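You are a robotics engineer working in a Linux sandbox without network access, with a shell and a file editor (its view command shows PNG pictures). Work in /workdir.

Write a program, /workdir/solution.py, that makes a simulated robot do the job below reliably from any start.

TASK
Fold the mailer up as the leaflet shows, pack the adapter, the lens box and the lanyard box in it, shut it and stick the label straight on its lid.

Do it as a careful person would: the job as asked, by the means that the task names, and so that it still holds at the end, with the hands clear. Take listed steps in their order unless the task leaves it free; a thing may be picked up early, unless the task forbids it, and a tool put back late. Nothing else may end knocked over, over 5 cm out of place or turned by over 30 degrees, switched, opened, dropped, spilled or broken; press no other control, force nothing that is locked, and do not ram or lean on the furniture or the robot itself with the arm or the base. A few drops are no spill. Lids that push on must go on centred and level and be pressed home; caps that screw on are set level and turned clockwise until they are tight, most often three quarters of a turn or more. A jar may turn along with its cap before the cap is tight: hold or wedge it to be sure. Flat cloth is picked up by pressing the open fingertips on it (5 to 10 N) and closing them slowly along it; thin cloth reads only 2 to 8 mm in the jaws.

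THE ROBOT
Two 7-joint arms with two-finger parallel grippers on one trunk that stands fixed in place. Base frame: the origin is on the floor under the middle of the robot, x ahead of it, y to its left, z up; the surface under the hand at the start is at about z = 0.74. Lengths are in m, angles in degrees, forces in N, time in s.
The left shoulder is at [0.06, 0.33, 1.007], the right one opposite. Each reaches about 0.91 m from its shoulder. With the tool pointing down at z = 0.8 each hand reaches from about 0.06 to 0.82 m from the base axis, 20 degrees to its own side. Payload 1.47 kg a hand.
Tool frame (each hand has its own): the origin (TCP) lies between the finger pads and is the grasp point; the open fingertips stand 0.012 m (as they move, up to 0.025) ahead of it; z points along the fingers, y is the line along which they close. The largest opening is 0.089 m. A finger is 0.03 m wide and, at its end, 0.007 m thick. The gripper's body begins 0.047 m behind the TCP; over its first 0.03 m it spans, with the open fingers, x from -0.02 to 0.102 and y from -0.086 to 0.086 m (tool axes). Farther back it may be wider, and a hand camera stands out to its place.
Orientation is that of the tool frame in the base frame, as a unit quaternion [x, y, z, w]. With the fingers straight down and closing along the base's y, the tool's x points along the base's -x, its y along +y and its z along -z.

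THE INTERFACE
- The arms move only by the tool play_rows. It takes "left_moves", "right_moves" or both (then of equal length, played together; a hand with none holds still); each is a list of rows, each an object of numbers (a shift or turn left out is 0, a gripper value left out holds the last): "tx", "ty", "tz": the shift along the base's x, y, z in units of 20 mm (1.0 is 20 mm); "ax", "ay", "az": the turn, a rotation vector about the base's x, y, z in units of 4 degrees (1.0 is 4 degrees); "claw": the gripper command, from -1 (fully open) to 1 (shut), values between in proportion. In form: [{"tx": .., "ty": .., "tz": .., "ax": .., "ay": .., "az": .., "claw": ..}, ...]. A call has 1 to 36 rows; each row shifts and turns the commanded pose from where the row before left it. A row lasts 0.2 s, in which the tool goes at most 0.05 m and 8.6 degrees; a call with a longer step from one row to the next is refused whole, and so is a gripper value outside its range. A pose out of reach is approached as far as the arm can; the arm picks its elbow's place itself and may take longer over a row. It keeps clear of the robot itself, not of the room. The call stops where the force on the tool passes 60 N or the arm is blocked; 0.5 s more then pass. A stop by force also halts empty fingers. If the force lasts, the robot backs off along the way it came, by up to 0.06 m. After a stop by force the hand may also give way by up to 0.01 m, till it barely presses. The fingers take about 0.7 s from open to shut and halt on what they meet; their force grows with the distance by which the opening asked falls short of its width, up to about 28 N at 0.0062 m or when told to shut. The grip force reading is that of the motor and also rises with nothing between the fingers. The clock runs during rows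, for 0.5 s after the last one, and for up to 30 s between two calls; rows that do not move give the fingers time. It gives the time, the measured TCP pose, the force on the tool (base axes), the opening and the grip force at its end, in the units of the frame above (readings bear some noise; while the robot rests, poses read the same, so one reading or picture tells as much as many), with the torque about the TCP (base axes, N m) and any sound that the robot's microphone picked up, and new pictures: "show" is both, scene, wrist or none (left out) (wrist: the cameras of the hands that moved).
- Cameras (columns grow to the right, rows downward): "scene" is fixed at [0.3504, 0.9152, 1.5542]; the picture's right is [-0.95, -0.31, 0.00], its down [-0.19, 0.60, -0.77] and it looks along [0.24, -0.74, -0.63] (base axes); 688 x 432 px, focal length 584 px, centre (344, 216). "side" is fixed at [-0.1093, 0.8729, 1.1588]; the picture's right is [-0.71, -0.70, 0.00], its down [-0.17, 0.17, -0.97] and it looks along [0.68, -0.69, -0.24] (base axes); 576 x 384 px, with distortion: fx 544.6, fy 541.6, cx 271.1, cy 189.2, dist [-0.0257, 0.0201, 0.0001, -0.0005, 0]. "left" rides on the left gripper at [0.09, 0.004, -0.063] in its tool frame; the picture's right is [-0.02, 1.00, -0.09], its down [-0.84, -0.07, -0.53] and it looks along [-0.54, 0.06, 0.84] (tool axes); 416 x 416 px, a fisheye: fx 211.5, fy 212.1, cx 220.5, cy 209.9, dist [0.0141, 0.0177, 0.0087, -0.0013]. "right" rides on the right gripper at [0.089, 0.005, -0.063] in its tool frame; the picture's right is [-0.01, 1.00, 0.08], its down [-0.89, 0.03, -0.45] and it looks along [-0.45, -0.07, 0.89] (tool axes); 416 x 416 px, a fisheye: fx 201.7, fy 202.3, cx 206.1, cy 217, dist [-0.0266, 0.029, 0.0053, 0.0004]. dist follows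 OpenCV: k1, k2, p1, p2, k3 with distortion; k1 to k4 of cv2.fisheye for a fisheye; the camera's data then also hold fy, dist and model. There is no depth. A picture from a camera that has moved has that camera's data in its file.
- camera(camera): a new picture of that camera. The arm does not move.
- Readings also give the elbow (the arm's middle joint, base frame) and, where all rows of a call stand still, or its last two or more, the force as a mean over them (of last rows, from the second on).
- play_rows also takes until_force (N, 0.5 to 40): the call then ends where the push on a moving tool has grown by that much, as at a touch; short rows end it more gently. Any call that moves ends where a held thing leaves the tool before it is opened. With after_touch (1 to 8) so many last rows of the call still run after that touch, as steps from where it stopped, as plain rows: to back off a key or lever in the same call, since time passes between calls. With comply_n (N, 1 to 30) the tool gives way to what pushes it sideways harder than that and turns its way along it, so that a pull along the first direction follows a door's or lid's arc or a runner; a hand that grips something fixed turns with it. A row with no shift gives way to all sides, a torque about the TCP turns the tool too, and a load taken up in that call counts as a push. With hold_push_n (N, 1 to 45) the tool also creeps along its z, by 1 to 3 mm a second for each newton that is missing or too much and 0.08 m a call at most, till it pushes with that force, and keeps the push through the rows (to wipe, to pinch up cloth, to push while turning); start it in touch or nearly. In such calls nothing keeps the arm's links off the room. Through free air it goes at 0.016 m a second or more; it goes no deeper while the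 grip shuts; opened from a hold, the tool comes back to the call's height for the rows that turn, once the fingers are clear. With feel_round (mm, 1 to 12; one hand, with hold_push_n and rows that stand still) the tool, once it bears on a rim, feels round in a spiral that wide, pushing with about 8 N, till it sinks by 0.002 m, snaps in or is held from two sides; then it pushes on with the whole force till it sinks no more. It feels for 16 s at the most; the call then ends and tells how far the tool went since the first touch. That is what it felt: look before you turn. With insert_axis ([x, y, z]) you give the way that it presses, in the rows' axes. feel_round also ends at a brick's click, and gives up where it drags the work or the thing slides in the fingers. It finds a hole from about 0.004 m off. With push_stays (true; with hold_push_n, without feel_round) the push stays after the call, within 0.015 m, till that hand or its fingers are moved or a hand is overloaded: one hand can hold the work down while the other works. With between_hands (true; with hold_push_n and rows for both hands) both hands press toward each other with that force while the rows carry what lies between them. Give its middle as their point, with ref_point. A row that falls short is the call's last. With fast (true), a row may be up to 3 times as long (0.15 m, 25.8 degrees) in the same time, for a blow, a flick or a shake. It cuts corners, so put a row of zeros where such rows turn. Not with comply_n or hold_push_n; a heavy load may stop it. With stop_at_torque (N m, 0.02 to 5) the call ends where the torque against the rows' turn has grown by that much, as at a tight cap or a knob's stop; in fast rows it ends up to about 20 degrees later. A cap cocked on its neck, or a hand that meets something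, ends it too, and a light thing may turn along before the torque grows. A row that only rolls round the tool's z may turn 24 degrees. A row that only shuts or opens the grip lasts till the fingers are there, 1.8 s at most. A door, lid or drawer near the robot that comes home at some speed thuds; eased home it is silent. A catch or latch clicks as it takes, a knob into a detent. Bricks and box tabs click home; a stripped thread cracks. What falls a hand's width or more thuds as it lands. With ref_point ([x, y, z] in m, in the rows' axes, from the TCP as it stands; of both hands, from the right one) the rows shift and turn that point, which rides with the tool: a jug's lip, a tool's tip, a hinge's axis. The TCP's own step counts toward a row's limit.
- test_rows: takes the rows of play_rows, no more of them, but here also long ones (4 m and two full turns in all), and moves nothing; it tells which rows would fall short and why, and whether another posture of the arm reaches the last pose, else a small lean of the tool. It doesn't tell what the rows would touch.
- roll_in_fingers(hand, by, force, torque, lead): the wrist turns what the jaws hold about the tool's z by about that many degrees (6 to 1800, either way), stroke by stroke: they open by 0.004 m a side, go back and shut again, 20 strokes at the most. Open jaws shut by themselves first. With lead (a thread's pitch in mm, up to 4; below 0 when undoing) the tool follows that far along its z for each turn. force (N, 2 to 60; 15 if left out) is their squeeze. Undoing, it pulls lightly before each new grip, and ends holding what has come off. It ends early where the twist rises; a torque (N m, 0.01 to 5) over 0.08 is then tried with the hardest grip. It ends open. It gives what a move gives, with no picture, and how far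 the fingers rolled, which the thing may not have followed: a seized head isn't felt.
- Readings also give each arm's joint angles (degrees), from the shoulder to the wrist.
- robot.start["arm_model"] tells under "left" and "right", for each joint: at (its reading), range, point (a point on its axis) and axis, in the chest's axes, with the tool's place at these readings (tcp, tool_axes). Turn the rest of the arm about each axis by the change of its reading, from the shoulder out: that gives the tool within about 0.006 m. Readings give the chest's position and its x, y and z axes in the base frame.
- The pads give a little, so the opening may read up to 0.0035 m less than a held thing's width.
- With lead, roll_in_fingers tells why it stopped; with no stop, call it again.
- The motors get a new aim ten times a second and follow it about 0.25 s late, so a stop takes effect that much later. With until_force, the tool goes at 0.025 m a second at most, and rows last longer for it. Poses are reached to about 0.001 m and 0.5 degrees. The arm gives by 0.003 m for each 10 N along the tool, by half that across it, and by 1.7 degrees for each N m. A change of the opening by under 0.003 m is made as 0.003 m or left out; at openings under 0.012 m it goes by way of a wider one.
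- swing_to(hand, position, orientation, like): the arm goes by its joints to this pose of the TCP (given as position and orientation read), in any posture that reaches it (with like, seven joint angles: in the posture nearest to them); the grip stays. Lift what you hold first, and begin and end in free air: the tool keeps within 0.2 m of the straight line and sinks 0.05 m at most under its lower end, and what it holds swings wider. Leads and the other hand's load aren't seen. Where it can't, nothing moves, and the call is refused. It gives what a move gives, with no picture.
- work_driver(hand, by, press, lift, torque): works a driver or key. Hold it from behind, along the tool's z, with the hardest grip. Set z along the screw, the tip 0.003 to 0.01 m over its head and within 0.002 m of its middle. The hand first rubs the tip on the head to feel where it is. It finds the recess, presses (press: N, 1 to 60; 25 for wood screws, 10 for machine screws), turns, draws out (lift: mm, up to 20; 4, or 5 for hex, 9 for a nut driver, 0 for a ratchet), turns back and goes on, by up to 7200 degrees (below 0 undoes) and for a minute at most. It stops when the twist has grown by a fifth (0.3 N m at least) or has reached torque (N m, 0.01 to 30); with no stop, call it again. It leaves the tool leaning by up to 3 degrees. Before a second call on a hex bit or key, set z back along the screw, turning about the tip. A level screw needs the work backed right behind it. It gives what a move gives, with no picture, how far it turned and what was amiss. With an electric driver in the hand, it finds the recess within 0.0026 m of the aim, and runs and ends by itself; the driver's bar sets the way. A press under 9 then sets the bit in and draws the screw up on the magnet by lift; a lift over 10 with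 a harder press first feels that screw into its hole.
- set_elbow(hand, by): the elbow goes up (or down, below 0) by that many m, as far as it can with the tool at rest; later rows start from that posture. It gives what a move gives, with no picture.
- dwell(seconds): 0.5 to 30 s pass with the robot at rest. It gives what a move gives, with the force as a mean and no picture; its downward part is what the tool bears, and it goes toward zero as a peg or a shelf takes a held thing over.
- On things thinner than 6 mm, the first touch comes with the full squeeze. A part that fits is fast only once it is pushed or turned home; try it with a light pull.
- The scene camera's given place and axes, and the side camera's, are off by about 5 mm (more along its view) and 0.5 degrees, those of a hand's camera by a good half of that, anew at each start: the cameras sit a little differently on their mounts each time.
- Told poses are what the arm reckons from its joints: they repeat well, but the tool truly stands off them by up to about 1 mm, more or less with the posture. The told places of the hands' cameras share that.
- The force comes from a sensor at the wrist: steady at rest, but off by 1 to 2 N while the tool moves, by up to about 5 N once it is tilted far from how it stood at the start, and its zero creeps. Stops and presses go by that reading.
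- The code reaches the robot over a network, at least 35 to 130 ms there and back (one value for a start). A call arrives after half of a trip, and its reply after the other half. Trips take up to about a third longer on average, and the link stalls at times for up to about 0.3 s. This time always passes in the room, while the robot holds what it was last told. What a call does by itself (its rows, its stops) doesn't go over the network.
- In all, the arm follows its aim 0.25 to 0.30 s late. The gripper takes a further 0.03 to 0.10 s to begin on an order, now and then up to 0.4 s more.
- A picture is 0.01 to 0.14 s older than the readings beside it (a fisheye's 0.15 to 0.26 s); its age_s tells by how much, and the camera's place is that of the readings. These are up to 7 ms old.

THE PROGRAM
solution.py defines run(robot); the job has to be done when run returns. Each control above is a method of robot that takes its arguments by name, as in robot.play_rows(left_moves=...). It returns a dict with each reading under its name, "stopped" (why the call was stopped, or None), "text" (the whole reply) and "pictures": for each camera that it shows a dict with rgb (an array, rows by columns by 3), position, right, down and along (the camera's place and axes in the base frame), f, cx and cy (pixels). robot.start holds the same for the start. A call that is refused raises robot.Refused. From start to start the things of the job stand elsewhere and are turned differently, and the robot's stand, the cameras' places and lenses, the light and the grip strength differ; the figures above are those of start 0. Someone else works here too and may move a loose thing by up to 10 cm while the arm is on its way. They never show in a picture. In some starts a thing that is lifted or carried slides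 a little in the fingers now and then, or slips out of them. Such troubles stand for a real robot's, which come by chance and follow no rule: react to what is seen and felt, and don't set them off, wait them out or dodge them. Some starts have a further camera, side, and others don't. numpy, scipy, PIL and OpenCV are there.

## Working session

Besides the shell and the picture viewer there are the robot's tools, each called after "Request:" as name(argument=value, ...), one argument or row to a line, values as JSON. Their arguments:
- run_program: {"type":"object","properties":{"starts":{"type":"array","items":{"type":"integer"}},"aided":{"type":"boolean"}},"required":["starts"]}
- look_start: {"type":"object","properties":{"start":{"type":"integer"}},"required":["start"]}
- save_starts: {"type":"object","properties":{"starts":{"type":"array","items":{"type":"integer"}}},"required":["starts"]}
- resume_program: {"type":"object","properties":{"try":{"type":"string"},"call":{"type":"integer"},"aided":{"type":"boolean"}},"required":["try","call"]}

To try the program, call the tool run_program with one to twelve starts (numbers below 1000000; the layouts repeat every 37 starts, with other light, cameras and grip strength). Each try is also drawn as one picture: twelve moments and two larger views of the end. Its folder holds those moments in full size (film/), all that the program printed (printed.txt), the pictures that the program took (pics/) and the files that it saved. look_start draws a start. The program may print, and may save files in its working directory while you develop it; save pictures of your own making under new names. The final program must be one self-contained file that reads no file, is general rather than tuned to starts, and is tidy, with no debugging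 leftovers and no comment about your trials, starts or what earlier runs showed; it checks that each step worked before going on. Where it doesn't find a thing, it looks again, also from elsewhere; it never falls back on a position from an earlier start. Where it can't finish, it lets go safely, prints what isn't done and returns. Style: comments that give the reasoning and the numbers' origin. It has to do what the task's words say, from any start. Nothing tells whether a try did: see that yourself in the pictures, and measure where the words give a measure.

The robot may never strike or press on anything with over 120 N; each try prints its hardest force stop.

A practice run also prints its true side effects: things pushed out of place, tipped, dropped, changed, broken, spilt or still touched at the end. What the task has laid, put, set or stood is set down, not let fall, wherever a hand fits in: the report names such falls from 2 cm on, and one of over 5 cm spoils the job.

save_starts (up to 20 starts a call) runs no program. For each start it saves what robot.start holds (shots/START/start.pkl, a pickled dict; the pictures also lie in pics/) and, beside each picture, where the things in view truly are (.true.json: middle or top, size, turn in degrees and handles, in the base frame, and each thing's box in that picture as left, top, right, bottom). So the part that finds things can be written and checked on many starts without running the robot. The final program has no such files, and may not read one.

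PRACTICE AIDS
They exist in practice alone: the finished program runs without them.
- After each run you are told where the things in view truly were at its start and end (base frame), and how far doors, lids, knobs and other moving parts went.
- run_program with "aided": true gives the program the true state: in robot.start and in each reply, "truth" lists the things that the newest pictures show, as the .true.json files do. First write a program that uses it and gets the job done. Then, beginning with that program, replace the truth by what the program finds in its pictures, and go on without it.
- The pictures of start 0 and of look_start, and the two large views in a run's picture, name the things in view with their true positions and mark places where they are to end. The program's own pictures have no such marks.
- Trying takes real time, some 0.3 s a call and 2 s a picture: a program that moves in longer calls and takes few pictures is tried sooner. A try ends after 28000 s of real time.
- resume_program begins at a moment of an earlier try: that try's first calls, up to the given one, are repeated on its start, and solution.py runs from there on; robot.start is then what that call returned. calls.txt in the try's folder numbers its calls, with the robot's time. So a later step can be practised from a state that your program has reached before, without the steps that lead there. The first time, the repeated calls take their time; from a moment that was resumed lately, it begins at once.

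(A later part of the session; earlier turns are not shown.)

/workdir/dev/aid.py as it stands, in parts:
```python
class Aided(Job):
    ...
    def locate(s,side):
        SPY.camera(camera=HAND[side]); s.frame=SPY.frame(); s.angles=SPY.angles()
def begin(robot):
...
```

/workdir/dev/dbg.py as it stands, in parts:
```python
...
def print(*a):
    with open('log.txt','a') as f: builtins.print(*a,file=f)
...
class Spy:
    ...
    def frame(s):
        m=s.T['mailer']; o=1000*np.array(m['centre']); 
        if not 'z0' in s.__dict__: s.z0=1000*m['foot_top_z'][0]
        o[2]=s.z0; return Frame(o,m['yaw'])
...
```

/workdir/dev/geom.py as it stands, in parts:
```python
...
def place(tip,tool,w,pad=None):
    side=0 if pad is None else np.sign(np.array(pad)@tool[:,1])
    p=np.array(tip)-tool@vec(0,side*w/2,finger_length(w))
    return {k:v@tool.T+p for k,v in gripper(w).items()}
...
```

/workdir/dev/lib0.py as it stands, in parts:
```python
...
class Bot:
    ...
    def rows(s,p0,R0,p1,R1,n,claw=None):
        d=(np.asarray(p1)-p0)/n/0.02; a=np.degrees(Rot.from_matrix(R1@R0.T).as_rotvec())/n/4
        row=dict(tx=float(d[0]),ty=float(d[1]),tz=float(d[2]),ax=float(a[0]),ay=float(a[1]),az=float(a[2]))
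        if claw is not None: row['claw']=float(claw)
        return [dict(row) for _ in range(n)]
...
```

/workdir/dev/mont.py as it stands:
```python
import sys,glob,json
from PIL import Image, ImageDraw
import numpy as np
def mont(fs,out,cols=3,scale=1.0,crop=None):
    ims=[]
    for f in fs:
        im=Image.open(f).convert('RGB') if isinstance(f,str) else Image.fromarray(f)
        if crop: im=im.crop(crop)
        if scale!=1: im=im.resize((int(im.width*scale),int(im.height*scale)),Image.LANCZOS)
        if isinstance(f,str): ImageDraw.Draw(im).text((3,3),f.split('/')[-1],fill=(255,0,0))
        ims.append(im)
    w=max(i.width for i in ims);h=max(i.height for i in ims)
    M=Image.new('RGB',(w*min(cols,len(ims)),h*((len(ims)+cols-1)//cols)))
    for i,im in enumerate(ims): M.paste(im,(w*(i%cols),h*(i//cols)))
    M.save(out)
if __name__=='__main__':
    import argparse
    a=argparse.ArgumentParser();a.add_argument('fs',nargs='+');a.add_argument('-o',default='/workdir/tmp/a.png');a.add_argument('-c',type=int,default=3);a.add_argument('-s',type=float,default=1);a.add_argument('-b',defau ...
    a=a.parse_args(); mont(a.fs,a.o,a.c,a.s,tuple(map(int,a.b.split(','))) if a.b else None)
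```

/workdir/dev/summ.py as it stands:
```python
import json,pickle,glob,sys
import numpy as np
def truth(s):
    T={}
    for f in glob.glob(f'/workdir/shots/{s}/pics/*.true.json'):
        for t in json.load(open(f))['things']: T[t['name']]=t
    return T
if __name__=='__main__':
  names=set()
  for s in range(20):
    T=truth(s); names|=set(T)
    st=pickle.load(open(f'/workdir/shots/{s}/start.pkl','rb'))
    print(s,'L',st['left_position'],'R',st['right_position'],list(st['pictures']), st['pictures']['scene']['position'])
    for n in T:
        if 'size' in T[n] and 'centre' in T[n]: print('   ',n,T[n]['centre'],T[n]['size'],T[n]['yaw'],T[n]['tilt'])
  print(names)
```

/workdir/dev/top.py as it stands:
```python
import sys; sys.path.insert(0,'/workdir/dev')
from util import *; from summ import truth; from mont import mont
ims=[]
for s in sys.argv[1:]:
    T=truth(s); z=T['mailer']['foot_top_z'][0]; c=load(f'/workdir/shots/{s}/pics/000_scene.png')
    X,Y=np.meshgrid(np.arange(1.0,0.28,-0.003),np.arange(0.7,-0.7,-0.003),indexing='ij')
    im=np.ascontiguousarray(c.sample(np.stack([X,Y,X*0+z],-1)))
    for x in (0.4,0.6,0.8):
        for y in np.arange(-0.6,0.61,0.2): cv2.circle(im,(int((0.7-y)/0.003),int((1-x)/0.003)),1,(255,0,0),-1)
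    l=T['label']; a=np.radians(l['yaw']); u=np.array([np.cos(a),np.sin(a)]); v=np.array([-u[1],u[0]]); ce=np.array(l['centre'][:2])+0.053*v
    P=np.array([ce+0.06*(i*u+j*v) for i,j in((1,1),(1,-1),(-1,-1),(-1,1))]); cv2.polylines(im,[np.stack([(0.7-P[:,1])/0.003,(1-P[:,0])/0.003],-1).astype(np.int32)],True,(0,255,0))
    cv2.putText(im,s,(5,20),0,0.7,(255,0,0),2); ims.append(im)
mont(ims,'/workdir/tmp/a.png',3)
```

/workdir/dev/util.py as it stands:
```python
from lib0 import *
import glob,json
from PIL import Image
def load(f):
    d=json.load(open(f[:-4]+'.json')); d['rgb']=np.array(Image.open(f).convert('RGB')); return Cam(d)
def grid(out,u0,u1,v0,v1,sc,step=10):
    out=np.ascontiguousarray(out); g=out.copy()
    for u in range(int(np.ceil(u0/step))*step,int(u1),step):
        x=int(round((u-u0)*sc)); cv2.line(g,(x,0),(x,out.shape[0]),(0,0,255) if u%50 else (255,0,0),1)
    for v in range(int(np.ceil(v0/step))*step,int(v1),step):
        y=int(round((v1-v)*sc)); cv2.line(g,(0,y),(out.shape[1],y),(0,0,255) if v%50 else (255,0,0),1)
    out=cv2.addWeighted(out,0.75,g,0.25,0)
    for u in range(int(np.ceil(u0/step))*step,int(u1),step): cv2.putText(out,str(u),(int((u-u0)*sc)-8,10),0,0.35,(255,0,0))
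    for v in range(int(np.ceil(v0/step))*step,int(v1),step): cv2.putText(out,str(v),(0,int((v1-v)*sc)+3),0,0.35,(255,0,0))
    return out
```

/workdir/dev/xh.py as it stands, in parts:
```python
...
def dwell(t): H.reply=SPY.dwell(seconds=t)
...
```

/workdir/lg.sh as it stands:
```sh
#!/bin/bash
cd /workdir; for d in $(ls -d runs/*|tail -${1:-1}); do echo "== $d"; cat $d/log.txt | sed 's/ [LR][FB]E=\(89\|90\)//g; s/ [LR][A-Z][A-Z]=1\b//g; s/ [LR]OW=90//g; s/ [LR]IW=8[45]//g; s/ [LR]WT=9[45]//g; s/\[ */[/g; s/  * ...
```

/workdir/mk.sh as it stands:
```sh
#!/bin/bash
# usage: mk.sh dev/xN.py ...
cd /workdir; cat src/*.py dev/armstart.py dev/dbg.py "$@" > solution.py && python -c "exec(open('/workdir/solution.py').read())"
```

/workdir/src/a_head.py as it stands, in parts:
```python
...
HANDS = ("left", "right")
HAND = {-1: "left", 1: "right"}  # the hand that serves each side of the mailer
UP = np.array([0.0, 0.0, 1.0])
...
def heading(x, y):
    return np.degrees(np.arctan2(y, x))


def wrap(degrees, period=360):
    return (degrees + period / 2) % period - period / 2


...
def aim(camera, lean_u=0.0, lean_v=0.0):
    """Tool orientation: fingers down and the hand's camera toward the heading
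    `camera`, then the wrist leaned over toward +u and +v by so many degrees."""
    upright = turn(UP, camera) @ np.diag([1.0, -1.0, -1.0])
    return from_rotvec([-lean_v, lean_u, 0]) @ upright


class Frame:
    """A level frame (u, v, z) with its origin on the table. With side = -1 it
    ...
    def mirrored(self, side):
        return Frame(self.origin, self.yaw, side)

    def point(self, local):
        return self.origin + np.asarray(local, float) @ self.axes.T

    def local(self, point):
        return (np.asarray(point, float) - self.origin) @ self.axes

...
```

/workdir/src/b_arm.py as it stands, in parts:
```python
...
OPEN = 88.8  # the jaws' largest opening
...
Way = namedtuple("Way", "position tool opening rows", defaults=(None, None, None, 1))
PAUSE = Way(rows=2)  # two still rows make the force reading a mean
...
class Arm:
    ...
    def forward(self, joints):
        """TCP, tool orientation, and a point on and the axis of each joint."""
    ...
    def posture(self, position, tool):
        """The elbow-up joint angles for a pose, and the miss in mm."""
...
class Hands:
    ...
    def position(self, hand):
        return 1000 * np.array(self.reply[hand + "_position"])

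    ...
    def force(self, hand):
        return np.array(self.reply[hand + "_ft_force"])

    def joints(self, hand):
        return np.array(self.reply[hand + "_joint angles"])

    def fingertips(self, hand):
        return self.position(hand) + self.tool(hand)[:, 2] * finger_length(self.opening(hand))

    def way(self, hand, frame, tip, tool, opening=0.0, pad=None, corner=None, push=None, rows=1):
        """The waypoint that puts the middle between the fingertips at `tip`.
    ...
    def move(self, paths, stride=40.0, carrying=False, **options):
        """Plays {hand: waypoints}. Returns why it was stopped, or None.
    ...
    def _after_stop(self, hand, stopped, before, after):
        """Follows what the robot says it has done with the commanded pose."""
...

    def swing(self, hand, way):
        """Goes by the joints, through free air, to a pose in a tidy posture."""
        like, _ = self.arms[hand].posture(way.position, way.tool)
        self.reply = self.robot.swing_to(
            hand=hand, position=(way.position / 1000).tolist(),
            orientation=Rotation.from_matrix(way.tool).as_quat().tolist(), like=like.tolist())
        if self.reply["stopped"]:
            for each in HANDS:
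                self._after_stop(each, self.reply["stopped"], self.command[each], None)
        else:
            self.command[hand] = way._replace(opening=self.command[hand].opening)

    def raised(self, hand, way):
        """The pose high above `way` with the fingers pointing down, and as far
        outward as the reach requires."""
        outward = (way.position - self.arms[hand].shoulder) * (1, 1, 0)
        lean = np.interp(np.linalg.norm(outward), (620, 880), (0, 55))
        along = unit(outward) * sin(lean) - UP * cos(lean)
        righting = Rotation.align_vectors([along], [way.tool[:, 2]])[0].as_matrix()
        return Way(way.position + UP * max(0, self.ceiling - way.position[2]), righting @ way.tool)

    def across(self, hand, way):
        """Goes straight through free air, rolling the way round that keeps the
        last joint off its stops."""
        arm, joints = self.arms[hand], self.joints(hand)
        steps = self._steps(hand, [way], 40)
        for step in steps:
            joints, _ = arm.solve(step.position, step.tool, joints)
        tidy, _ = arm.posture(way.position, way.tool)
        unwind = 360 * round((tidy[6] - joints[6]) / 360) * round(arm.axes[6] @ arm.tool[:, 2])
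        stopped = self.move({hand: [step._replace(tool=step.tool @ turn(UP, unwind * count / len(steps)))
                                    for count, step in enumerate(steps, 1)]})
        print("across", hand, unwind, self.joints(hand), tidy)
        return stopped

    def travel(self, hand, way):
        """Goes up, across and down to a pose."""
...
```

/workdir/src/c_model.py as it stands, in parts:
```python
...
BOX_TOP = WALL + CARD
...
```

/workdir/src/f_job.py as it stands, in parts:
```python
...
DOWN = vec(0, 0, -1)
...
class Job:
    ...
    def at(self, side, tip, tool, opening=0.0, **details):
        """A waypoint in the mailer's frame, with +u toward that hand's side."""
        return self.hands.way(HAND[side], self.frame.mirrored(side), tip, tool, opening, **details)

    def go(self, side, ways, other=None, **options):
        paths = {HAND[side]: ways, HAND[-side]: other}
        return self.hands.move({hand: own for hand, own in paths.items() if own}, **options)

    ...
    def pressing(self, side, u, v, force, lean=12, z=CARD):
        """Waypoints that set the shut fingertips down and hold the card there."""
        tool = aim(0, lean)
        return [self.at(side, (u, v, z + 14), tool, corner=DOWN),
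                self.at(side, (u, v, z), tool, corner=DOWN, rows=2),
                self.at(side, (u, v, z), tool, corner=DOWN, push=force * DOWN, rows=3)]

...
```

Request:
resume_program(
  try="056_start0",
  call=260,
  aided=true,
)

```text
start 0: the program ran to its end; ended at 411 s after 19 calls; force stops 1, the hardest at 107 N; side effects: none; picture: runs/060_start0/film.png
truly, at the start (base frame, m): mailer middle [0.585, -0.047, 0.741], turned -89.0 degrees; adapter middle [0.747, 0.438, 0.756], turned 23.0 degrees; mailer inside top [0.589, -0.047, 0.743], turned -89.0 degrees; lens box middle [0.664, 0.383, 0.754], turned 123.0 degrees; lanyard box middle [0.58, 0.317, 0.752], turned 15.0 degrees; label middle [0.601, -0.356, 0.815], turned -122.0 degrees; mailer front wall middle [0.509, -0.048, 0.741], turned to 0.0 degrees (shut 90.0, open 0.0); mailer right outer wall middle [0.586, -0.169, 0.741], turned to -0.0 degrees (shut 90.0, open 0.0); mailer right front ear middle [0.512, -0.158, 0.741], turned to -0.0 degrees (shut 90.0, open 0.0); mailer back wall middle [0.66, -0.045, 0.741], turned to -0.0 degrees (shut 90.0, open 0.0); mailer right wall top middle [0.587, -0.201, 0.741], turned to -0.0 degrees (shut 90.0, open 0.0); mailer right back ear middle [0.66, -0.155, 0.741], turned to 0.0 degrees (shut 90.0, open 0.0); mailer right inner wall middle [0.587, -0.233, 0.741], turned to -0.0 degrees (shut 90.0, open 0.0); mailer left front ear middle [0.509, 0.062, 0.741], turned to -0.0 degrees (shut 90.0, open 0.0); mailer left outer wall middle [0.583, 0.076, 0.741], turned to -0.0 degrees (shut 90.0, open 0.0); mailer lid middle [0.734, -0.044, 0.741], turned to -0.0 degrees (shut 90.0, open 0.0)
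truly, at the end (base frame, m): mailer middle [0.509, -0.033, 0.741], turned -94.0 degrees; adapter middle [0.747, 0.438, 0.756], turned 23.0 degrees; lens box middle [0.664, 0.383, 0.754], turned 123.0 degrees; lanyard box middle [0.58, 0.317, 0.752], turned 15.0 degrees; label middle [0.51, -0.049, 0.799], turned -93.0 degrees; mailer front wall middle [0.462, -0.03, 0.77], turned to 89.2 degrees (shut 90.0, open 0.0); mailer tuck flap middle [0.465, -0.03, 0.769], turned to 88.0 degrees (shut 90.0, open 0.0); mailer lid middle [0.509, -0.033, 0.797], turned to 91.5 degrees (shut 90.0, open 0.0); mailer left wall top middle [0.516, 0.057, 0.799], turned to 94.3 degrees (shut 90.0, open 0.0); mailer left lid wing middle [0.516, 0.045, 0.776], turned to 99.3 degrees (shut 90.0, open 0.0); mailer right wall top middle [0.502, -0.123, 0.799], turned to 94.8 degrees (shut 90.0, open 0.0); mailer right lid wing middle [0.504, -0.115, 0.776], turned to 90.6 degrees (shut 90.0, open 0.0); mailer right front ear middle [0.475, -0.121, 0.769], turned to 89.4 degrees (shut 90.0, open 0.0); mailer back wall middle [0.555, -0.037, 0.77], turned to 91.2 degrees (shut 90.0, open 0.0); mailer right inner wall middle [0.502, -0.119, 0.77], turned to 84.5 degrees (shut 90.0, open 0.0); mailer left outer wall middle [0.516, 0.06, 0.77], turned to 89.5 degrees (shut 90.0, open 0.0)
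truly, parts that move: mailer front wall turns from 90 (shut) to 0 (open) degrees: 0 at the start, 0 to 89.2 on the way, 89.2 at the end; mailer right outer wall turns from 90 (shut) to 0 (open) degrees: -0 at the start, -0 to 89.5 on the way, 89.5 at the end; mailer right front ear turns from 90 (shut) to 0 (open) degrees: -0 at the start, -0 to 89.4 on the way, 89.4 at the end; mailer back wall turns from 90 (shut) to 0 (open) degrees: -0 at the start, -0 to 91.3 on the way, 91.2 at the end; mailer right wall top turns from 90 (shut) to 0 (open) degrees: -0 at the start, -0 to 94.8 on the way, 94.8 at the end; mailer right back ear turns from 90 (shut) to 0 (open) degrees: 0 at the start, 0 to 0 on the way, 0 at the end; mailer right inner wall turns from 90 (shut) to 0 (open) degrees: -0 at the start, -0 to 84.5 on the way, 84.5 at the end; mailer left front ear turns from 90 (shut) to 0 (open) degrees: -0 at the start, -0 to -0 on the way, -0 at the end
```

```bash
cd /workdir && ./lg.sh; python dev/mont.py $(ls runs/060*/pics/*scene.png | tail -2) -c 2 -b 300,100,600,330 -s 1.5
```

```text
== runs/060_start0
a [-1.3 -0.2 0. ] [('label', [0.473, -0.046, 0.799], 3, True), ('mailer', [0.472, -0.03, 0.741], 0, True), ('mailer lid', [0.472, -0.03, 0.797], None, True)]
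 [5] play_rows: ["right hand out of reach, approached as far as the arm can: row 10 (row 10: the arm would meet the robot's body; short by 0.014 m and 2.0 degrees)"]
under [-1. -0.4 -0.1] [('label', [0.473, -0.046, 0.799], 3, True), ('mailer', [0.472, -0.03, 0.741], 0, True), ('mailer lid', [0.472, -0.03, 0.797], None, True)]
20 [-1.1 -0.2 -0.2] [('label', [0.49, -0.047, 0.799], 3, True), ('mailer', [0.488, -0.031, 0.741], 0, True), ('mailer lid', [0.489, -0.031, 0.797], None, True)]
40 [-1.2 -0.2 0. ] [('label', [0.504, -0.048, 0.799], 3, True), ('mailer', [0.503, -0.033, 0.741], 0, True), ('mailer lid', [0.503, -0.033, 0.797], None, True)]
50 [-1. 0. -0.1] [('label', [0.51, -0.049, 0.799], 3, True), ('mailer', [0.509, -0.033, 0.741], 0, True), ('mailer lid', [0.509, -0.033, 0.797], None, True)]
60 [-1. -0.2 0.1] [('label', [0.51, -0.049, 0.799], 3, True), ('mailer', [0.509, -0.033, 0.741], 0, True), ('mailer lid', [0.509, -0.033, 0.797], None, True)]
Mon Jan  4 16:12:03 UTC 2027
```

View /workdir/tmp/a.png

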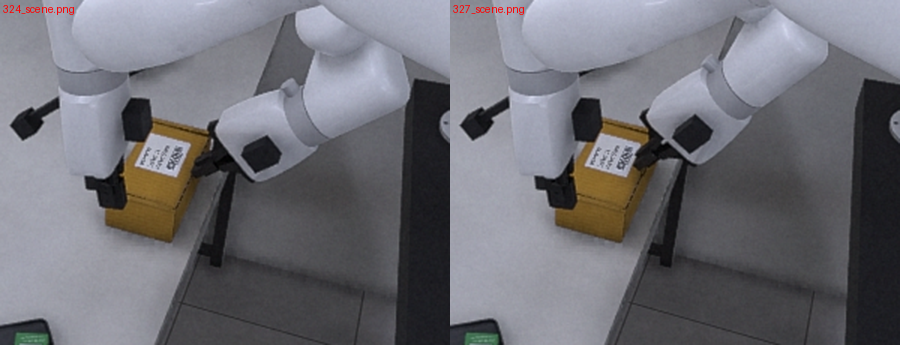

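```bash
cd /workdir && cat > dev/x17.py <<'E'
def run(robot):
    J=begin(robot); J.guard=0; SPY.camera(camera='scene'); J.locate(-1)
    def note(t):
        SPY.camera(camera='left'); print(t,H.force('left'),J.frame.local(H.fingertips('left')),[(n,SPY.T[n]['centre'],SPY.T[n].get('yaw'),n in SPY.fresh) for n in ('label','mailer lid')])
    J.go(1,[J.at(1,(88,-40,110),aim(0,30)),J.at(1,(88,0,90),aim(0,30))]+J.pressing(1,88,0,18,30,BOX_TOP))
    def dab(u,v,z,**k): return J.at(-1,(-u,v,z),aim(90,20,0),corner=DOWN,**k)
    J.go(-1,[dab(-15,15,110),dab(-15,15,60,rows=4),dab(-15,15,59,push=5*DOWN,rows=2),PAUSE]); note('on')
    for v in (10,5,0,-8): J.go(-1,[dab(-15,v,59,push=5*DOWN,rows=3),PAUSE]); note(v)
E
./mk.sh dev/aid.py dev/x17.py; tail -1 runs/060*/calls.txt
```

```text
279 411.0 s camera
```

Request:
resume_program(
  try="060_start0",
  call=279,
  aided=true,
)

```text
start 0: the program ran to its end; ended at 423 s after 13 calls; force stops 0; side effects: wo label is still touched; wo box lid is still touched; picture: runs/061_start0/film.png
truly, at the start (base frame, m): mailer middle [0.585, -0.047, 0.741], turned -89.0 degrees; adapter middle [0.747, 0.438, 0.756], turned 23.0 degrees; mailer inside top [0.589, -0.047, 0.743], turned -89.0 degrees; lens box middle [0.664, 0.383, 0.754], turned 123.0 degrees; lanyard box middle [0.58, 0.317, 0.752], turned 15.0 degrees; label middle [0.601, -0.356, 0.815], turned -122.0 degrees; mailer front wall middle [0.509, -0.048, 0.741], turned to 0.0 degrees (shut 90.0, open 0.0); mailer right outer wall middle [0.586, -0.169, 0.741], turned to -0.0 degrees (shut 90.0, open 0.0); mailer right front ear middle [0.512, -0.158, 0.741], turned to -0.0 degrees (shut 90.0, open 0.0); mailer back wall middle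 [0.66, -0.045, 0.741], turned to -0.0 degrees (shut 90.0, open 0.0); mailer right wall top middle [0.587, -0.201, 0.741], turned to -0.0 degrees (shut 90.0, open 0.0); mailer right back ear middle [0.66, -0.155, 0.741], turned to 0.0 degrees (shut 90.0, open 0.0); mailer right inner wall middle [0.587, -0.233, 0.741], turned to -0.0 degrees (shut 90.0, open 0.0); mailer left front ear middle [0.509, 0.062, 0.741], turned to -0.0 degrees (shut 90.0, open 0.0); mailer left outer wall middle [0.583, 0.076, 0.741], turned to -0.0 degrees (shut 90.0, open 0.0); mailer lid middle [0.734, -0.044, 0.741], turned to -0.0 degrees (shut 90.0, open 0.0)
truly, at the end (base frame, m): adapter middle [0.747, 0.438, 0.756], turned 23.0 degrees; lens box middle [0.664, 0.383, 0.754], turned 123.0 degrees; lanyard box middle [0.58, 0.317, 0.752], turned 15.0 degrees; label middle [0.49, -0.05, 0.799], turned -92.0 degrees; mailer lid middle [0.489, -0.035, 0.797], turned to 91.5 degrees (shut 90.0, open 0.0); mailer back wall middle [0.535, -0.038, 0.77], turned to 91.3 degrees (shut 90.0, open 0.0); mailer right wall top middle [0.483, -0.125, 0.799], turned to 94.8 degrees (shut 90.0, open 0.0); mailer left wall top middle [0.495, 0.055, 0.799], turned to 94.3 degrees (shut 90.0, open 0.0); mailer left lid wing middle [0.496, 0.044, 0.776], turned to 99.3 degrees (shut 90.0, open 0.0); mailer tuck flap middle [0.445, -0.032, 0.769], turned to 88.0 degrees (shut 90.0, open 0.0); mailer front wall middle [0.442, -0.032, 0.77], turned to 89.1 degrees (shut 90.0, open 0.0); mailer left inner wall middle [0.494, 0.052, 0.771], turned to 85.0 degrees (shut 90.0, open 0.0); mailer right lid wing middle [0.485, -0.116, 0.776], turned to 90.6 degrees (shut 90.0, open 0.0); mailer left outer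 wall middle [0.495, 0.059, 0.77], turned to 89.5 degrees (shut 90.0, open 0.0); mailer right inner wall middle [0.483, -0.121, 0.77], turned to 84.5 degrees (shut 90.0, open 0.0); mailer right outer wall middle [0.483, -0.128, 0.77], turned to 89.5 degrees (shut 90.0, open 0.0)
truly, parts that move: mailer front wall turns from 90 (shut) to 0 (open) degrees: 0 at the start, 0 to 89.2 on the way, 89.1 at the end; mailer right outer wall turns from 90 (shut) to 0 (open) degrees: -0 at the start, -0 to 89.5 on the way, 89.5 at the end; mailer right front ear turns from 90 (shut) to 0 (open) degrees: -0 at the start, -0 to 89.4 on the way, 89.4 at the end; mailer back wall turns from 90 (shut) to 0 (open) degrees: -0 at the start, -0 to 91.3 on the way, 91.3 at the end; mailer right wall top turns from 90 (shut) to 0 (open) degrees: -0 at the start, -0 to 94.8 on the way, 94.8 at the end; mailer right back ear turns from 90 (shut) to 0 (open) degrees: 0 at the start, 0 to 0 on the way, 0 at the end; mailer right inner wall turns from 90 (shut) to 0 (open) degrees: -0 at the start, -0 to 84.5 on the way, 84.5 at the end; mailer left front ear turns from 90 (shut) to 0 (open) degrees: -0 at the start, -0 to -0 on the way, -0 at the end
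```

```bash
cd /workdir && ./lg.sh
```

```text
== runs/061_start0
 [3] play_rows: ['right hand out of reach, approached as far as the arm can: row 3 (row 3: joint 7 at its end (1 is at the shoulder); short by 0.007 m and 3.0 degrees)']
on [-0.3 0.7 4.8] [-9.6 15.1 61.2] [('label', [0.51, -0.049, 0.799], -93.0, True), ('mailer lid', [0.509, -0.034, 0.797], None, True)]
10 [1.1 0.5 4.3] [-9.7 11. 61.1] [('label', [0.507, -0.05, 0.799], -93.0, True), ('mailer lid', [0.506, -0.034, 0.797], None, True)]
5 [0.8 0.3 4.3] [-9.3 5.6 61.4] [('label', [0.502, -0.05, 0.799], -92.0, True), ('mailer lid', [0.501, -0.034, 0.797], None, True)]
0 [0.6 0.5 4.6] [-9.4 0.9 61.1] [('label', [0.498, -0.05, 0.799], -92.0, True), ('mailer lid', [0.497, -0.034, 0.797], None, True)]
-8 [1. 0.3 3.9] [-10.1 -8. 60.8] [('label', [0.49, -0.05, 0.799], -92.0, True), ('mailer lid', [0.489, -0.035, 0.797], None, True)]
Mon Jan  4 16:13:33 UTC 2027
```

```bash
cd /workdir && sed -i "s/J.go(1,\[J.at(1,(88,-40,110),aim(0,30)),J.at(1,(88,0,90),aim(0,30))\]+J.pressing/H.travel('right',J.at(1,(250,0,150),aim(0,30))); J.go(1,[J.at(1,(88,0,90),aim(0,30))]+J.pressing/" dev/x17.py; ./mk.sh dev/aid.py dev/x17.py
```

```text
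(no output)
```

Request:
resume_program(
  try="060_start0",
  call=279,
  aided=true,
)

```text
start 0: the program ran to its end; ended at 425 s after 14 calls; force stops 0; side effects: wo label is still touched; wo box lid is still touched; picture: runs/062_start0/film.png
truly, at the start (base frame, m): mailer middle [0.585, -0.047, 0.741], turned -89.0 degrees; adapter middle [0.747, 0.438, 0.756], turned 23.0 degrees; mailer inside top [0.589, -0.047, 0.743], turned -89.0 degrees; lens box middle [0.664, 0.383, 0.754], turned 123.0 degrees; lanyard box middle [0.58, 0.317, 0.752], turned 15.0 degrees; label middle [0.601, -0.356, 0.815], turned -122.0 degrees; mailer front wall middle [0.509, -0.048, 0.741], turned to 0.0 degrees (shut 90.0, open 0.0); mailer right outer wall middle [0.586, -0.169, 0.741], turned to -0.0 degrees (shut 90.0, open 0.0); mailer right front ear middle [0.512, -0.158, 0.741], turned to -0.0 degrees (shut 90.0, open 0.0); mailer back wall middle [0.66, -0.045, 0.741], turned to -0.0 degrees (shut 90.0, open 0.0); mailer right wall top middle [0.587, -0.201, 0.741], turned to -0.0 degrees (shut 90.0, open 0.0); mailer right back ear middle [0.66, -0.155, 0.741], turned to 0.0 degrees (shut 90.0, open 0.0); mailer right inner wall middle [0.587, -0.233, 0.741], turned to -0.0 degrees (shut 90.0, open 0.0); mailer left front ear middle [0.509, 0.062, 0.741], turned to -0.0 degrees (shut 90.0, open 0.0); mailer left outer wall middle [0.583, 0.076, 0.741], turned to -0.0 degrees (shut 90.0, open 0.0); mailer lid middle [0.734, -0.044, 0.741], turned to -0.0 degrees (shut 90.0, open 0.0)
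truly, at the end (base frame, m): mailer middle [0.493, -0.033, 0.741], turned -93.0 degrees; adapter middle [0.747, 0.438, 0.756], turned 23.0 degrees; lens box middle [0.664, 0.383, 0.754], turned 123.0 degrees; lanyard box middle [0.58, 0.317, 0.752], turned 15.0 degrees; label middle [0.495, -0.048, 0.799], turned -91.0 degrees; mailer lid middle [0.494, -0.033, 0.797], turned to 91.5 degrees (shut 90.0, open 0.0); mailer back wall middle [0.539, -0.035, 0.77], turned to 91.3 degrees (shut 90.0, open 0.0); mailer left wall top middle [0.498, 0.057, 0.799], turned to 94.3 degrees (shut 90.0, open 0.0); mailer left lid wing middle [0.499, 0.046, 0.776], turned to 99.3 degrees (shut 90.0, open 0.0); mailer tuck flap middle [0.45, -0.03, 0.769], turned to 88.0 degrees (shut 90.0, open 0.0); mailer front wall middle [0.447, -0.03, 0.77], turned to 89.2 degrees (shut 90.0, open 0.0); mailer left inner wall middle [0.498, 0.054, 0.771], turned to 85.0 degrees (shut 90.0, open 0.0); mailer left outer wall middle [0.498, 0.061, 0.77], turned to 89.5 degrees (shut 90.0, open 0.0); mailer right lid wing middle [0.491, -0.115, 0.776], turned to 90.6 degrees (shut 90.0, open 0.0); mailer right wall top middle [0.489, -0.123, 0.799], turned to 94.8 degrees (shut 90.0, open 0.0); mailer right inner wall middle [0.489, -0.119, 0.77], turned to 84.5 degrees (shut 90.0, open 0.0)
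truly, parts that move: mailer front wall turns from 90 (shut) to 0 (open) degrees: 0 at the start, 0 to 89.2 on the way, 89.2 at the end; mailer right outer wall turns from 90 (shut) to 0 (open) degrees: -0 at the start, -0 to 89.5 on the way, 89.5 at the end; mailer right front ear turns from 90 (shut) to 0 (open) degrees: -0 at the start, -0 to 89.4 on the way, 89.4 at the end; mailer back wall turns from 90 (shut) to 0 (open) degrees: -0 at the start, -0 to 91.3 on the way, 91.3 at the end; mailer right wall top turns from 90 (shut) to 0 (open) degrees: -0 at the start, -0 to 94.8 on the way, 94.8 at the end; mailer right back ear turns from 90 (shut) to 0 (open) degrees: 0 at the start, 0 to 0 on the way, 0 at the end; mailer right inner wall turns from 90 (shut) to 0 (open) degrees: -0 at the start, -0 to 84.5 on the way, 84.5 at the end; mailer left front ear turns from 90 (shut) to 0 (open) degrees: -0 at the start, -0 to -0 on the way, -0 at the end
```

```bash
cd /workdir && ./lg.sh
```

```text
== runs/062_start0
 [3] play_rows: ['right hand out of reach, approached as far as the arm can: row 4 (row 4: joint 7 at its end (1 is at the shoulder); short by 0.015 m and 7.0 degrees)']
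 [4] play_rows: ['right hand out of reach, approached as far as the arm can: row 1 (row 1: joint 7 at its end (1 is at the shoulder); short by 0.028 m and 8.0 degrees)']
on [-0.1 0.5 4.6] [-9.1 15.7 61.2] [('label', [0.51, -0.049, 0.799], -93.0, True), ('mailer lid', [0.51, -0.034, 0.797], None, True)]
10 [0.8 0.7 5.1] [-9.4 11.9 61. ] [('label', [0.507, -0.049, 0.799], -93.0, True), ('mailer lid', [0.506, -0.034, 0.797], None, True)]
5 [1.3 0.5 4.1] [-9.3 6.7 61. ] [('label', [0.502, -0.05, 0.799], -92.0, True), ('mailer lid', [0.501, -0.034, 0.797], None, True)]
0 [5.2 0.4 3.3] [-10.1 3.4 61.4] [('label', [0.499, -0.049, 0.799], -92.0, True), ('mailer lid', [0.498, -0.034, 0.797], None, True)]
-8 [10.8 -0.4 3.2] [-12. -2.3 61.4] [('label', [0.495, -0.048, 0.799], -91.0, True), ('mailer lid', [0.494, -0.033, 0.797], None, True)]
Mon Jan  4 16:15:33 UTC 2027
```

```bash
cd /workdir
cat > tmp/s.py <<'E'
import sys; sys.path.insert(0,'/workdir/dev')
from summ import truth
import numpy as np
for s in range(37):
    T=truth(s); o=[]
    for n in ('adapter','lens box','lanyard box'):
        if n not in T: o.append('   ?   '); continue
        t=T[n]; d=np.array(t['centre'][:2])-(0.06,0.33); a=(t['yaw']+90-np.degrees(np.arctan2(d[1],d[0]))+90)%180-90
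        o.append(f"{1000*np.linalg.norm(d):.0f}/{a:+03.0f}")
    m=T['mailer']; l=T.get('label',{}); tr=T.get('picking tray',{})
    print(s,*o,'M',m['centre'][:2],m['yaw'],'L',l.get('centre',[0,0])[:2],l.get('yaw'),l.get('size',[0,0])[:2] if l.get('size',[0,0])[:2]!=[0.08,0.06] else '',T.get('label feeder',{}).get('size',''),tr.get('size',''))
E
python tmp/s.py
```

```text
0 695/-76 606/+28 520/-74 M [0.585, -0.047] -89.0 L [0.601, -0.356] -122.0   
1 529/-50 455/-55 617/-39 M [0.59, 0.006] -81.0 L [0.653, -0.31] -67.0   
2 492/+78 556/-75 675/-23 M [0.526, -0.071] -128.0 L [0.542, -0.425] -84.0   
3 442/+20 342/-73 540/-01 M [0.532, 0.009] -115.0 L [0.628, -0.334] -52.0   [0.123, 0.268, 0.009]
4 458/-12 393/-85 545/-00 M [0.542, 0.008] -57.0 L [0.506, -0.403] -69.0  [0.12, 0.118, 0.075] [0.119, 0.302, 0.01]
5 568/+20 524/+88 467/-30 M [0.529, 0.039] -74.0 L [0.576, -0.276] -71.0  [0.12, 0.118, 0.075] 
6 521/-70 478/+46 396/+36 M [0.548, 0.008] -80.0 L [0.668, -0.244] -97.0   [0.129, 0.288, 0.01]
7 464/-56 460/-57 495/-03 M [0.57, -0.02] 135.0 L [0.555, -0.272] -109.0   [0.117, 0.293, 0.01]
8 574/-13 602/-60 661/-27 M [0.529, -0.221] -71.0 L [0.44, -0.524] -122.0  [0.12, 0.118, 0.075] 
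9 577/+45 670/+64 607/-28 M [0.531, -0.11] -114.0 L [0.475, -0.405] -100.0   
10 537/-83 600/+69 680/-28 M [0.555, -0.043] -120.0 L [0.499, -0.389] -123.0  [0.12, 0.118, 0.075] 
11 538/+17 483/+84 432/+20 M [0.573, 0.144] -49.0 L [0.674, -0.142] -67.0   [0.131, 0.296, 0.01]
12 543/+10 509/+06 469/+57 M [0.568, 0.057] -114.0 L [0.597, -0.309] -68.0   [0.122, 0.293, 0.01]
13 419/+02 518/+72 588/-39 M [0.535, -0.005] -139.0 L [0.544, -0.302] -108.0   [0.135, 0.284, 0.01]
14 816/+80 698/+74 651/+73 M [0.706, -0.222] 121.0 L [0.589, -0.518] -73.0  [0.12, 0.118, 0.075] 
15 420/+66 498/+86 577/-75 M [0.569, 0.14] -38.0 L [0.549, -0.177] -56.0  [0.12, 0.118, 0.075] [0.131, 0.275, 0.01]
16 517/-72 677/+15 606/-79 M [0.57, -0.132] -124.0 L [0.535, -0.432] -92.0  [0.12, 0.118, 0.075] [0.128, 0.306, 0.009]
17 400/-38 476/+02 600/-82 M [0.565, 0.008] -100.0 L [0.573, -0.377] -88.0   [0.129, 0.308, 0.009]
18 369/-10 460/+04 537/-11 M [0.541, 0.142] -70.0 L [0.658, -0.22] -59.0   [0.128, 0.292, 0.01]
19 514/-44 601/-62 676/-80 M [0.598, 0.042] -133.0 L [0.554, -0.367] -126.0   [0.126, 0.3, 0.01]
20 676/+20 611/+47 561/+49 M [0.604, -0.008] -100.0 L [0.637, -0.339] -108.0   [0.133, 0.29, 0.009]
21 664/-78 559/-18 471/+61 M [0.53, -0.069] -108.0 L [0.561, -0.431] -101.0   [0.128, 0.288, 0.01]
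22 691/-11 745/+58 824/-68 M [0.606, -0.177] -57.0 L [0.545, -0.553] -118.0   
23 428/-83 509/+13 606/+80 M [0.518, -0.135] -97.0 L [0.489, -0.579] -69.0   [0.124, 0.271, 0.01]
24 682/-50 613/+60 530/-47 M [0.531, -0.266] -96.0 L [0.562, -0.487] -112.0  [0.12, 0.118, 0.075] 
25 397/+15 459/-33 554/-73 M [0.557, 0.057] -96.0 L [0.706, -0.307] -41.0   [0.123, 0.305, 0.01]
26 562/+25 481/-68 415/+37 M [0.434, 0.039] -88.0 L [0.596, -0.295] -97.0   [0.127, 0.294, 0.009]
27 587/+89 503/-43 492/-02 M [0.594, -0.084] -97.0 L [0.602, -0.401] -116.0   [0.12, 0.307, 0.01]
28 516/+16 520/+33 519/+44 M [0.582, 0.119] -82.0 L [0.655, -0.219] -102.0  [0.12, 0.118, 0.075] [0.123, 0.283, 0.01]
29 463/+36 563/+29 656/+18 M [0.531, -0.059] -81.0 L [0.591, -0.362] -103.0   [0.119, 0.286, 0.01]
30 618/-45 701/-46 511/+14 M [0.624, -0.004] -60.0 L [0.581, -0.395] -68.0   
31 468/+66 368/+55 564/-39 M [0.469, 0.052] -90.0 L [0.527, -0.247] -69.0   [0.126, 0.312, 0.01]
32 687/-21 693/-47 654/+28 M [0.627, -0.078] -67.0 L [0.655, -0.477] -54.0   
33 423/+68 507/-27 581/+27 M [0.52, 0.122] -42.0 L [0.61, -0.292] -93.0   
34 651/+84 576/-28 482/+04 M [0.567, 0.08] -116.0 L [0.582, -0.247] -95.0   [0.123, 0.292, 0.01]
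35 469/-81 503/-86 531/-58 M [0.489, -0.04] -76.0 L [0.481, -0.373] -79.0   
36 673/+38 586/-54 510/+04 M [0.601, 0.061] -92.0 L [0.695, -0.307] -80.0   [0.121, 0.305, 0.011]
```

```bash
cd /workdir && python dev/top.py 7 8 11 14 15 22 24 26 31 35 33 28
```

```text
(no output)
```

View /workdir/tmp/a.png

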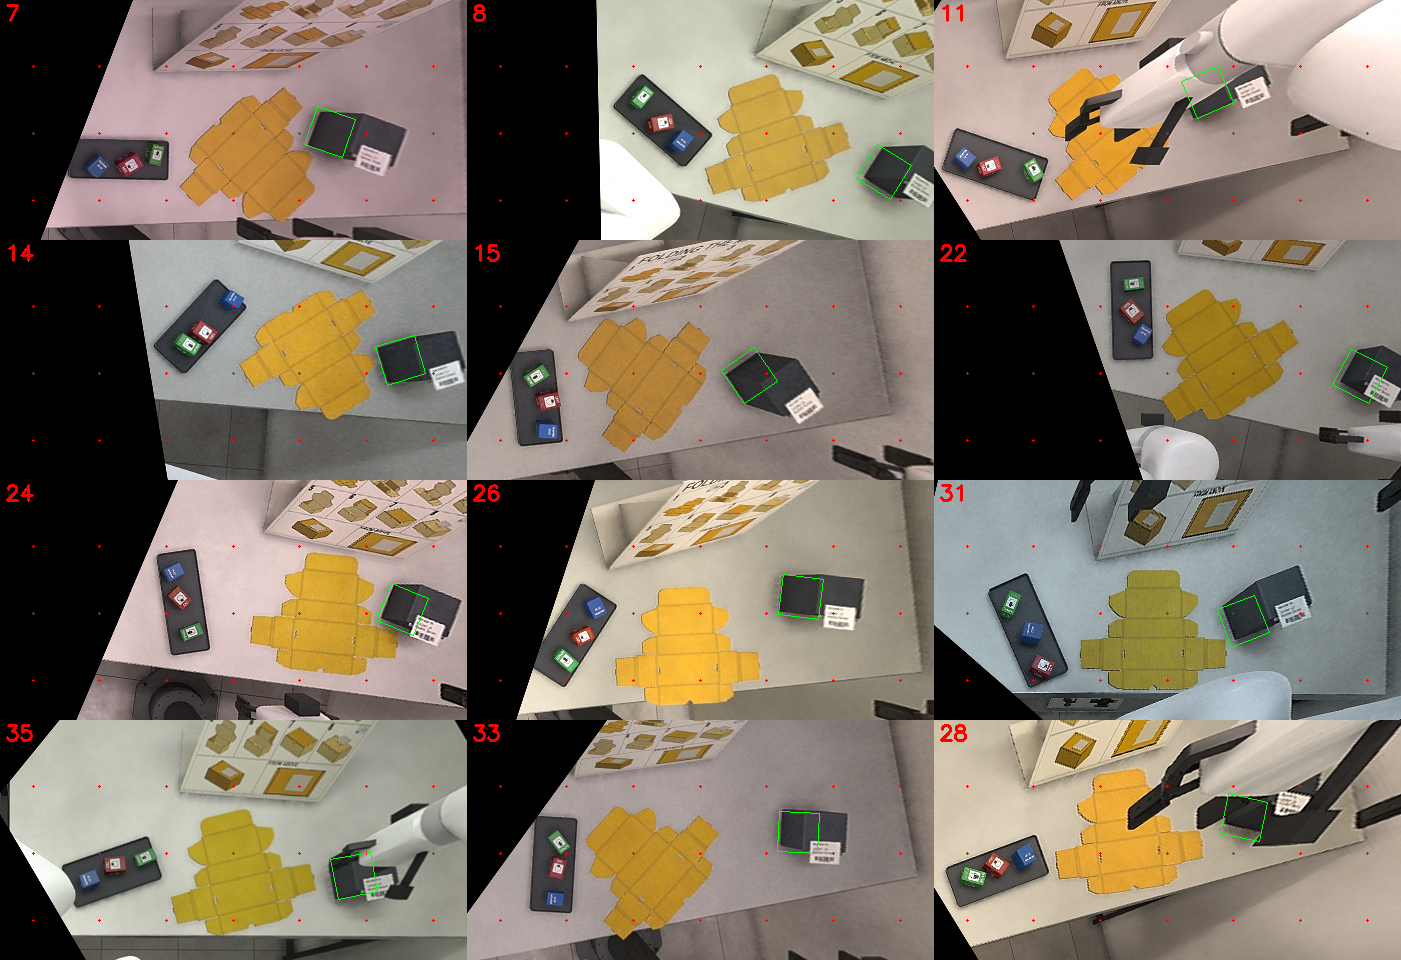

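```bash
cd /workdir
cat shots/0/pics/000_right.json | head -c 900; python - <<'E'
import pickle
st=pickle.load(open('/workdir/shots/0/start.pkl','rb')); print({k:(v if k!='rgb' else v.shape) for k,v in st['pictures']['right'].items()})
E
python dev/mont.py shots/{7,8,15,22,31,35,33,28}/pics/000_right.png -c 4 -s 0.85
```

```text
{"position": [0.4747, -0.0909, 1.0464], "right": [0.0042, 0.9971, -0.0756], "down": [0.8939, 0.0301, 0.4473], "along": [0.4483, -0.0694, -0.8912], "f": 201.7, "cx": 206.1, "cy": 217.0, "fy": 202.3, "dist": [-0.0266, 0.029, 0.0053, 0.0004], "model": "fisheye", "age_s": 0.224}{'position': array([ 0.4747, -0.0909,  1.0464]), 'right': array([ 0.0042,  0.9971, -0.0756]), 'down': array([0.8939, 0.0301, 0.4473]), 'along': array([ 0.4483, -0.0694, -0.8912]), 'f': 201.7, 'cx': 206.1, 'cy': 217.0, 'fy': 202.3, 'dist': array([-0.0266,  0.029 ,  0.0053,  0.0004]), 'model': 'fisheye', 'age_s': 0.224, 'rgb': (416, 416, 3)}
```

View /workdir/tmp/a.png

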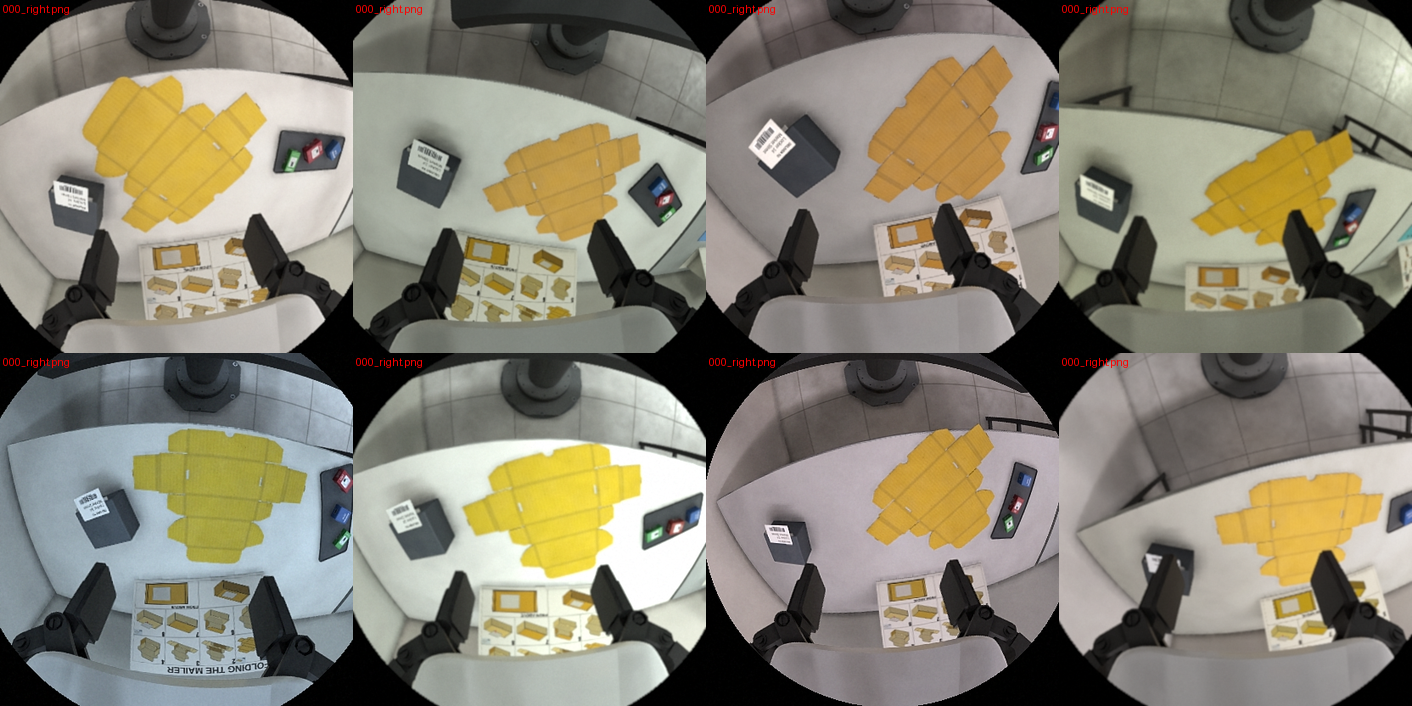

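```bash
cd /workdir && python - <<'E'
s=open('src/b_arm.py').read()
i=s.index('    def swing')
s=s[:i]+'''    def swing(self, hand, way):
        """Goes by the joints, through free air, to a pose in a tidy posture."""
        like, _ = self.arms[hand].posture(way.position, way.tool)
        if np.abs(like - self.joints(hand)).max() < 12:
            return
        try:
            self.reply = self.robot.swing_to(
                hand=hand, position=(way.position / 1000).tolist(),
                orientation=Rotation.from_matrix(way.tool).as_quat().tolist(), like=like.tolist())
        except self.robot.Refused:
            print("refused", hand, self.joints(hand), like)
            return
        if self.reply["stopped"]:
            for each in HANDS:
                self._after_stop(each, self.reply["stopped"], self.command[each], None)
        else:
            self.command[hand] = way._replace(opening=self.command[hand].opening)

    def travel(self, hand, way, height):
        """Goes up to a height, straight across and down to a pose.

        A swing may dip by 80 mm, so the way across is made of rows. They turn
        the tool as evenly turning joints would, which keeps the wrist off its
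        stops; a swing on the spot then sets the elbow right."""
        arm, now = self.arms[hand], self.command[hand]
        first, last = (place + UP * max(0, height - place[2]) for place in (now.position, way.position))
        self.move({hand: [Way(first)]}) if height > now.position[2] else None
        joints, (goal, _) = self.joints(hand), arm.posture(last, way.tool)
        count = int(max(np.abs(goal - joints).max() / 16, np.linalg.norm(last - first) / 80)) + 1
        self.move({hand: [Way(first + part * (last - first), arm.forward(joints + part * (goal - joints))[1])
                          for part in np.arange(1, count) / count] + [Way(last, way.tool, way.opening)]})
        if np.abs(goal - self.joints(hand)).max() > 12: print("travel", hand, self.joints(hand), goal)
        self.swing(hand, Way(last, way.tool))
        return self.move({hand: [Way(last, way.tool, way.opening), way]})

'''
open('src/b_arm.py','w').write(s)
E
cat > dev/x18.py <<'E'
def run(robot):
    J=begin(robot); z0=740; top=z0+190; shots=[]
    def shot(s,tag):
        SPY.dwell(seconds=0.5); r=SPY.camera(camera=HAND[s])
        shots.append(dict(tag=tag,hand=HAND[s],picture=r['pictures'][HAND[s]],reply={k:v for k,v in SPY.last.items() if k not in('pictures','truth')}))
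    def to(s,F,tip,tool,o=OPEN): return H.travel(HAND[s],H.way(HAND[s],F.mirrored(s),tip,tool,o),top)
    S=Frame((0,0,z0),-90)
    for s in (1,-1): to(s,S,(190,420,260),aim(90,0,-30))
    for s in (1,-1): shot(s,'survey')
    C=Frame(J.frame.point((0,40,0)),-90)
    for s in (-1,1):
        to(-s,S,(380,400,230),aim(90))
        for tip,tool in (((30,0,170),aim(0)),((30,-50,150),aim(90,0,-10)),((190,0,150),aim(180,30))):
            to(s,C,tip,tool); shot(s,'cal')
        if s<0:
            for n in ('adapter','lens box','lanyard box'):
                t=SPY.T[n]; p=np.r_[1000*np.array(t['centre'][:2]),z0]; out=heading(*(p-H.arms['left'].shoulder)[:2])
                I=Frame(p,out-90); H.travel('left',H.way('left',I,(0,-50,110),aim(90,0,-15),OPEN),z0+120); shot(s,n)
                a=wrap(t['yaw']+90-out,180); I=Frame(p,out+a+90)
                H.travel('left',H.way('left',I,(0,-14,85),aim(-90,0,-12),OPEN),z0+120); shot(s,n)
    l=SPY.T['label']; G=Frame(np.r_[1000*np.array(l['centre'][:2]),z0+75],l['yaw'])
    to(1,G,(0,-100,45),aim(90,0,-55)); shot(1,'label'); print(H.joints('right'))
    to(1,G,(32,-70,40),aim(0,0,-60),20); shot(1,'label2'); print(H.joints('right'))
    J.go(1,[H.way('right',G,(32,-50,2),aim(0,0,-84),20)]); shot(1,'label3'); print(H.joints('right'),SPY.last['clock'])
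    pickle.dump(dict(shots=shots,T=SPY.T,start={k:v for k,v in robot.start.items() if k!='pictures'}),open('shots.pkl','wb'))
E
./mk.sh dev/aid.py dev/x18.py
```

```text
(no output)
```

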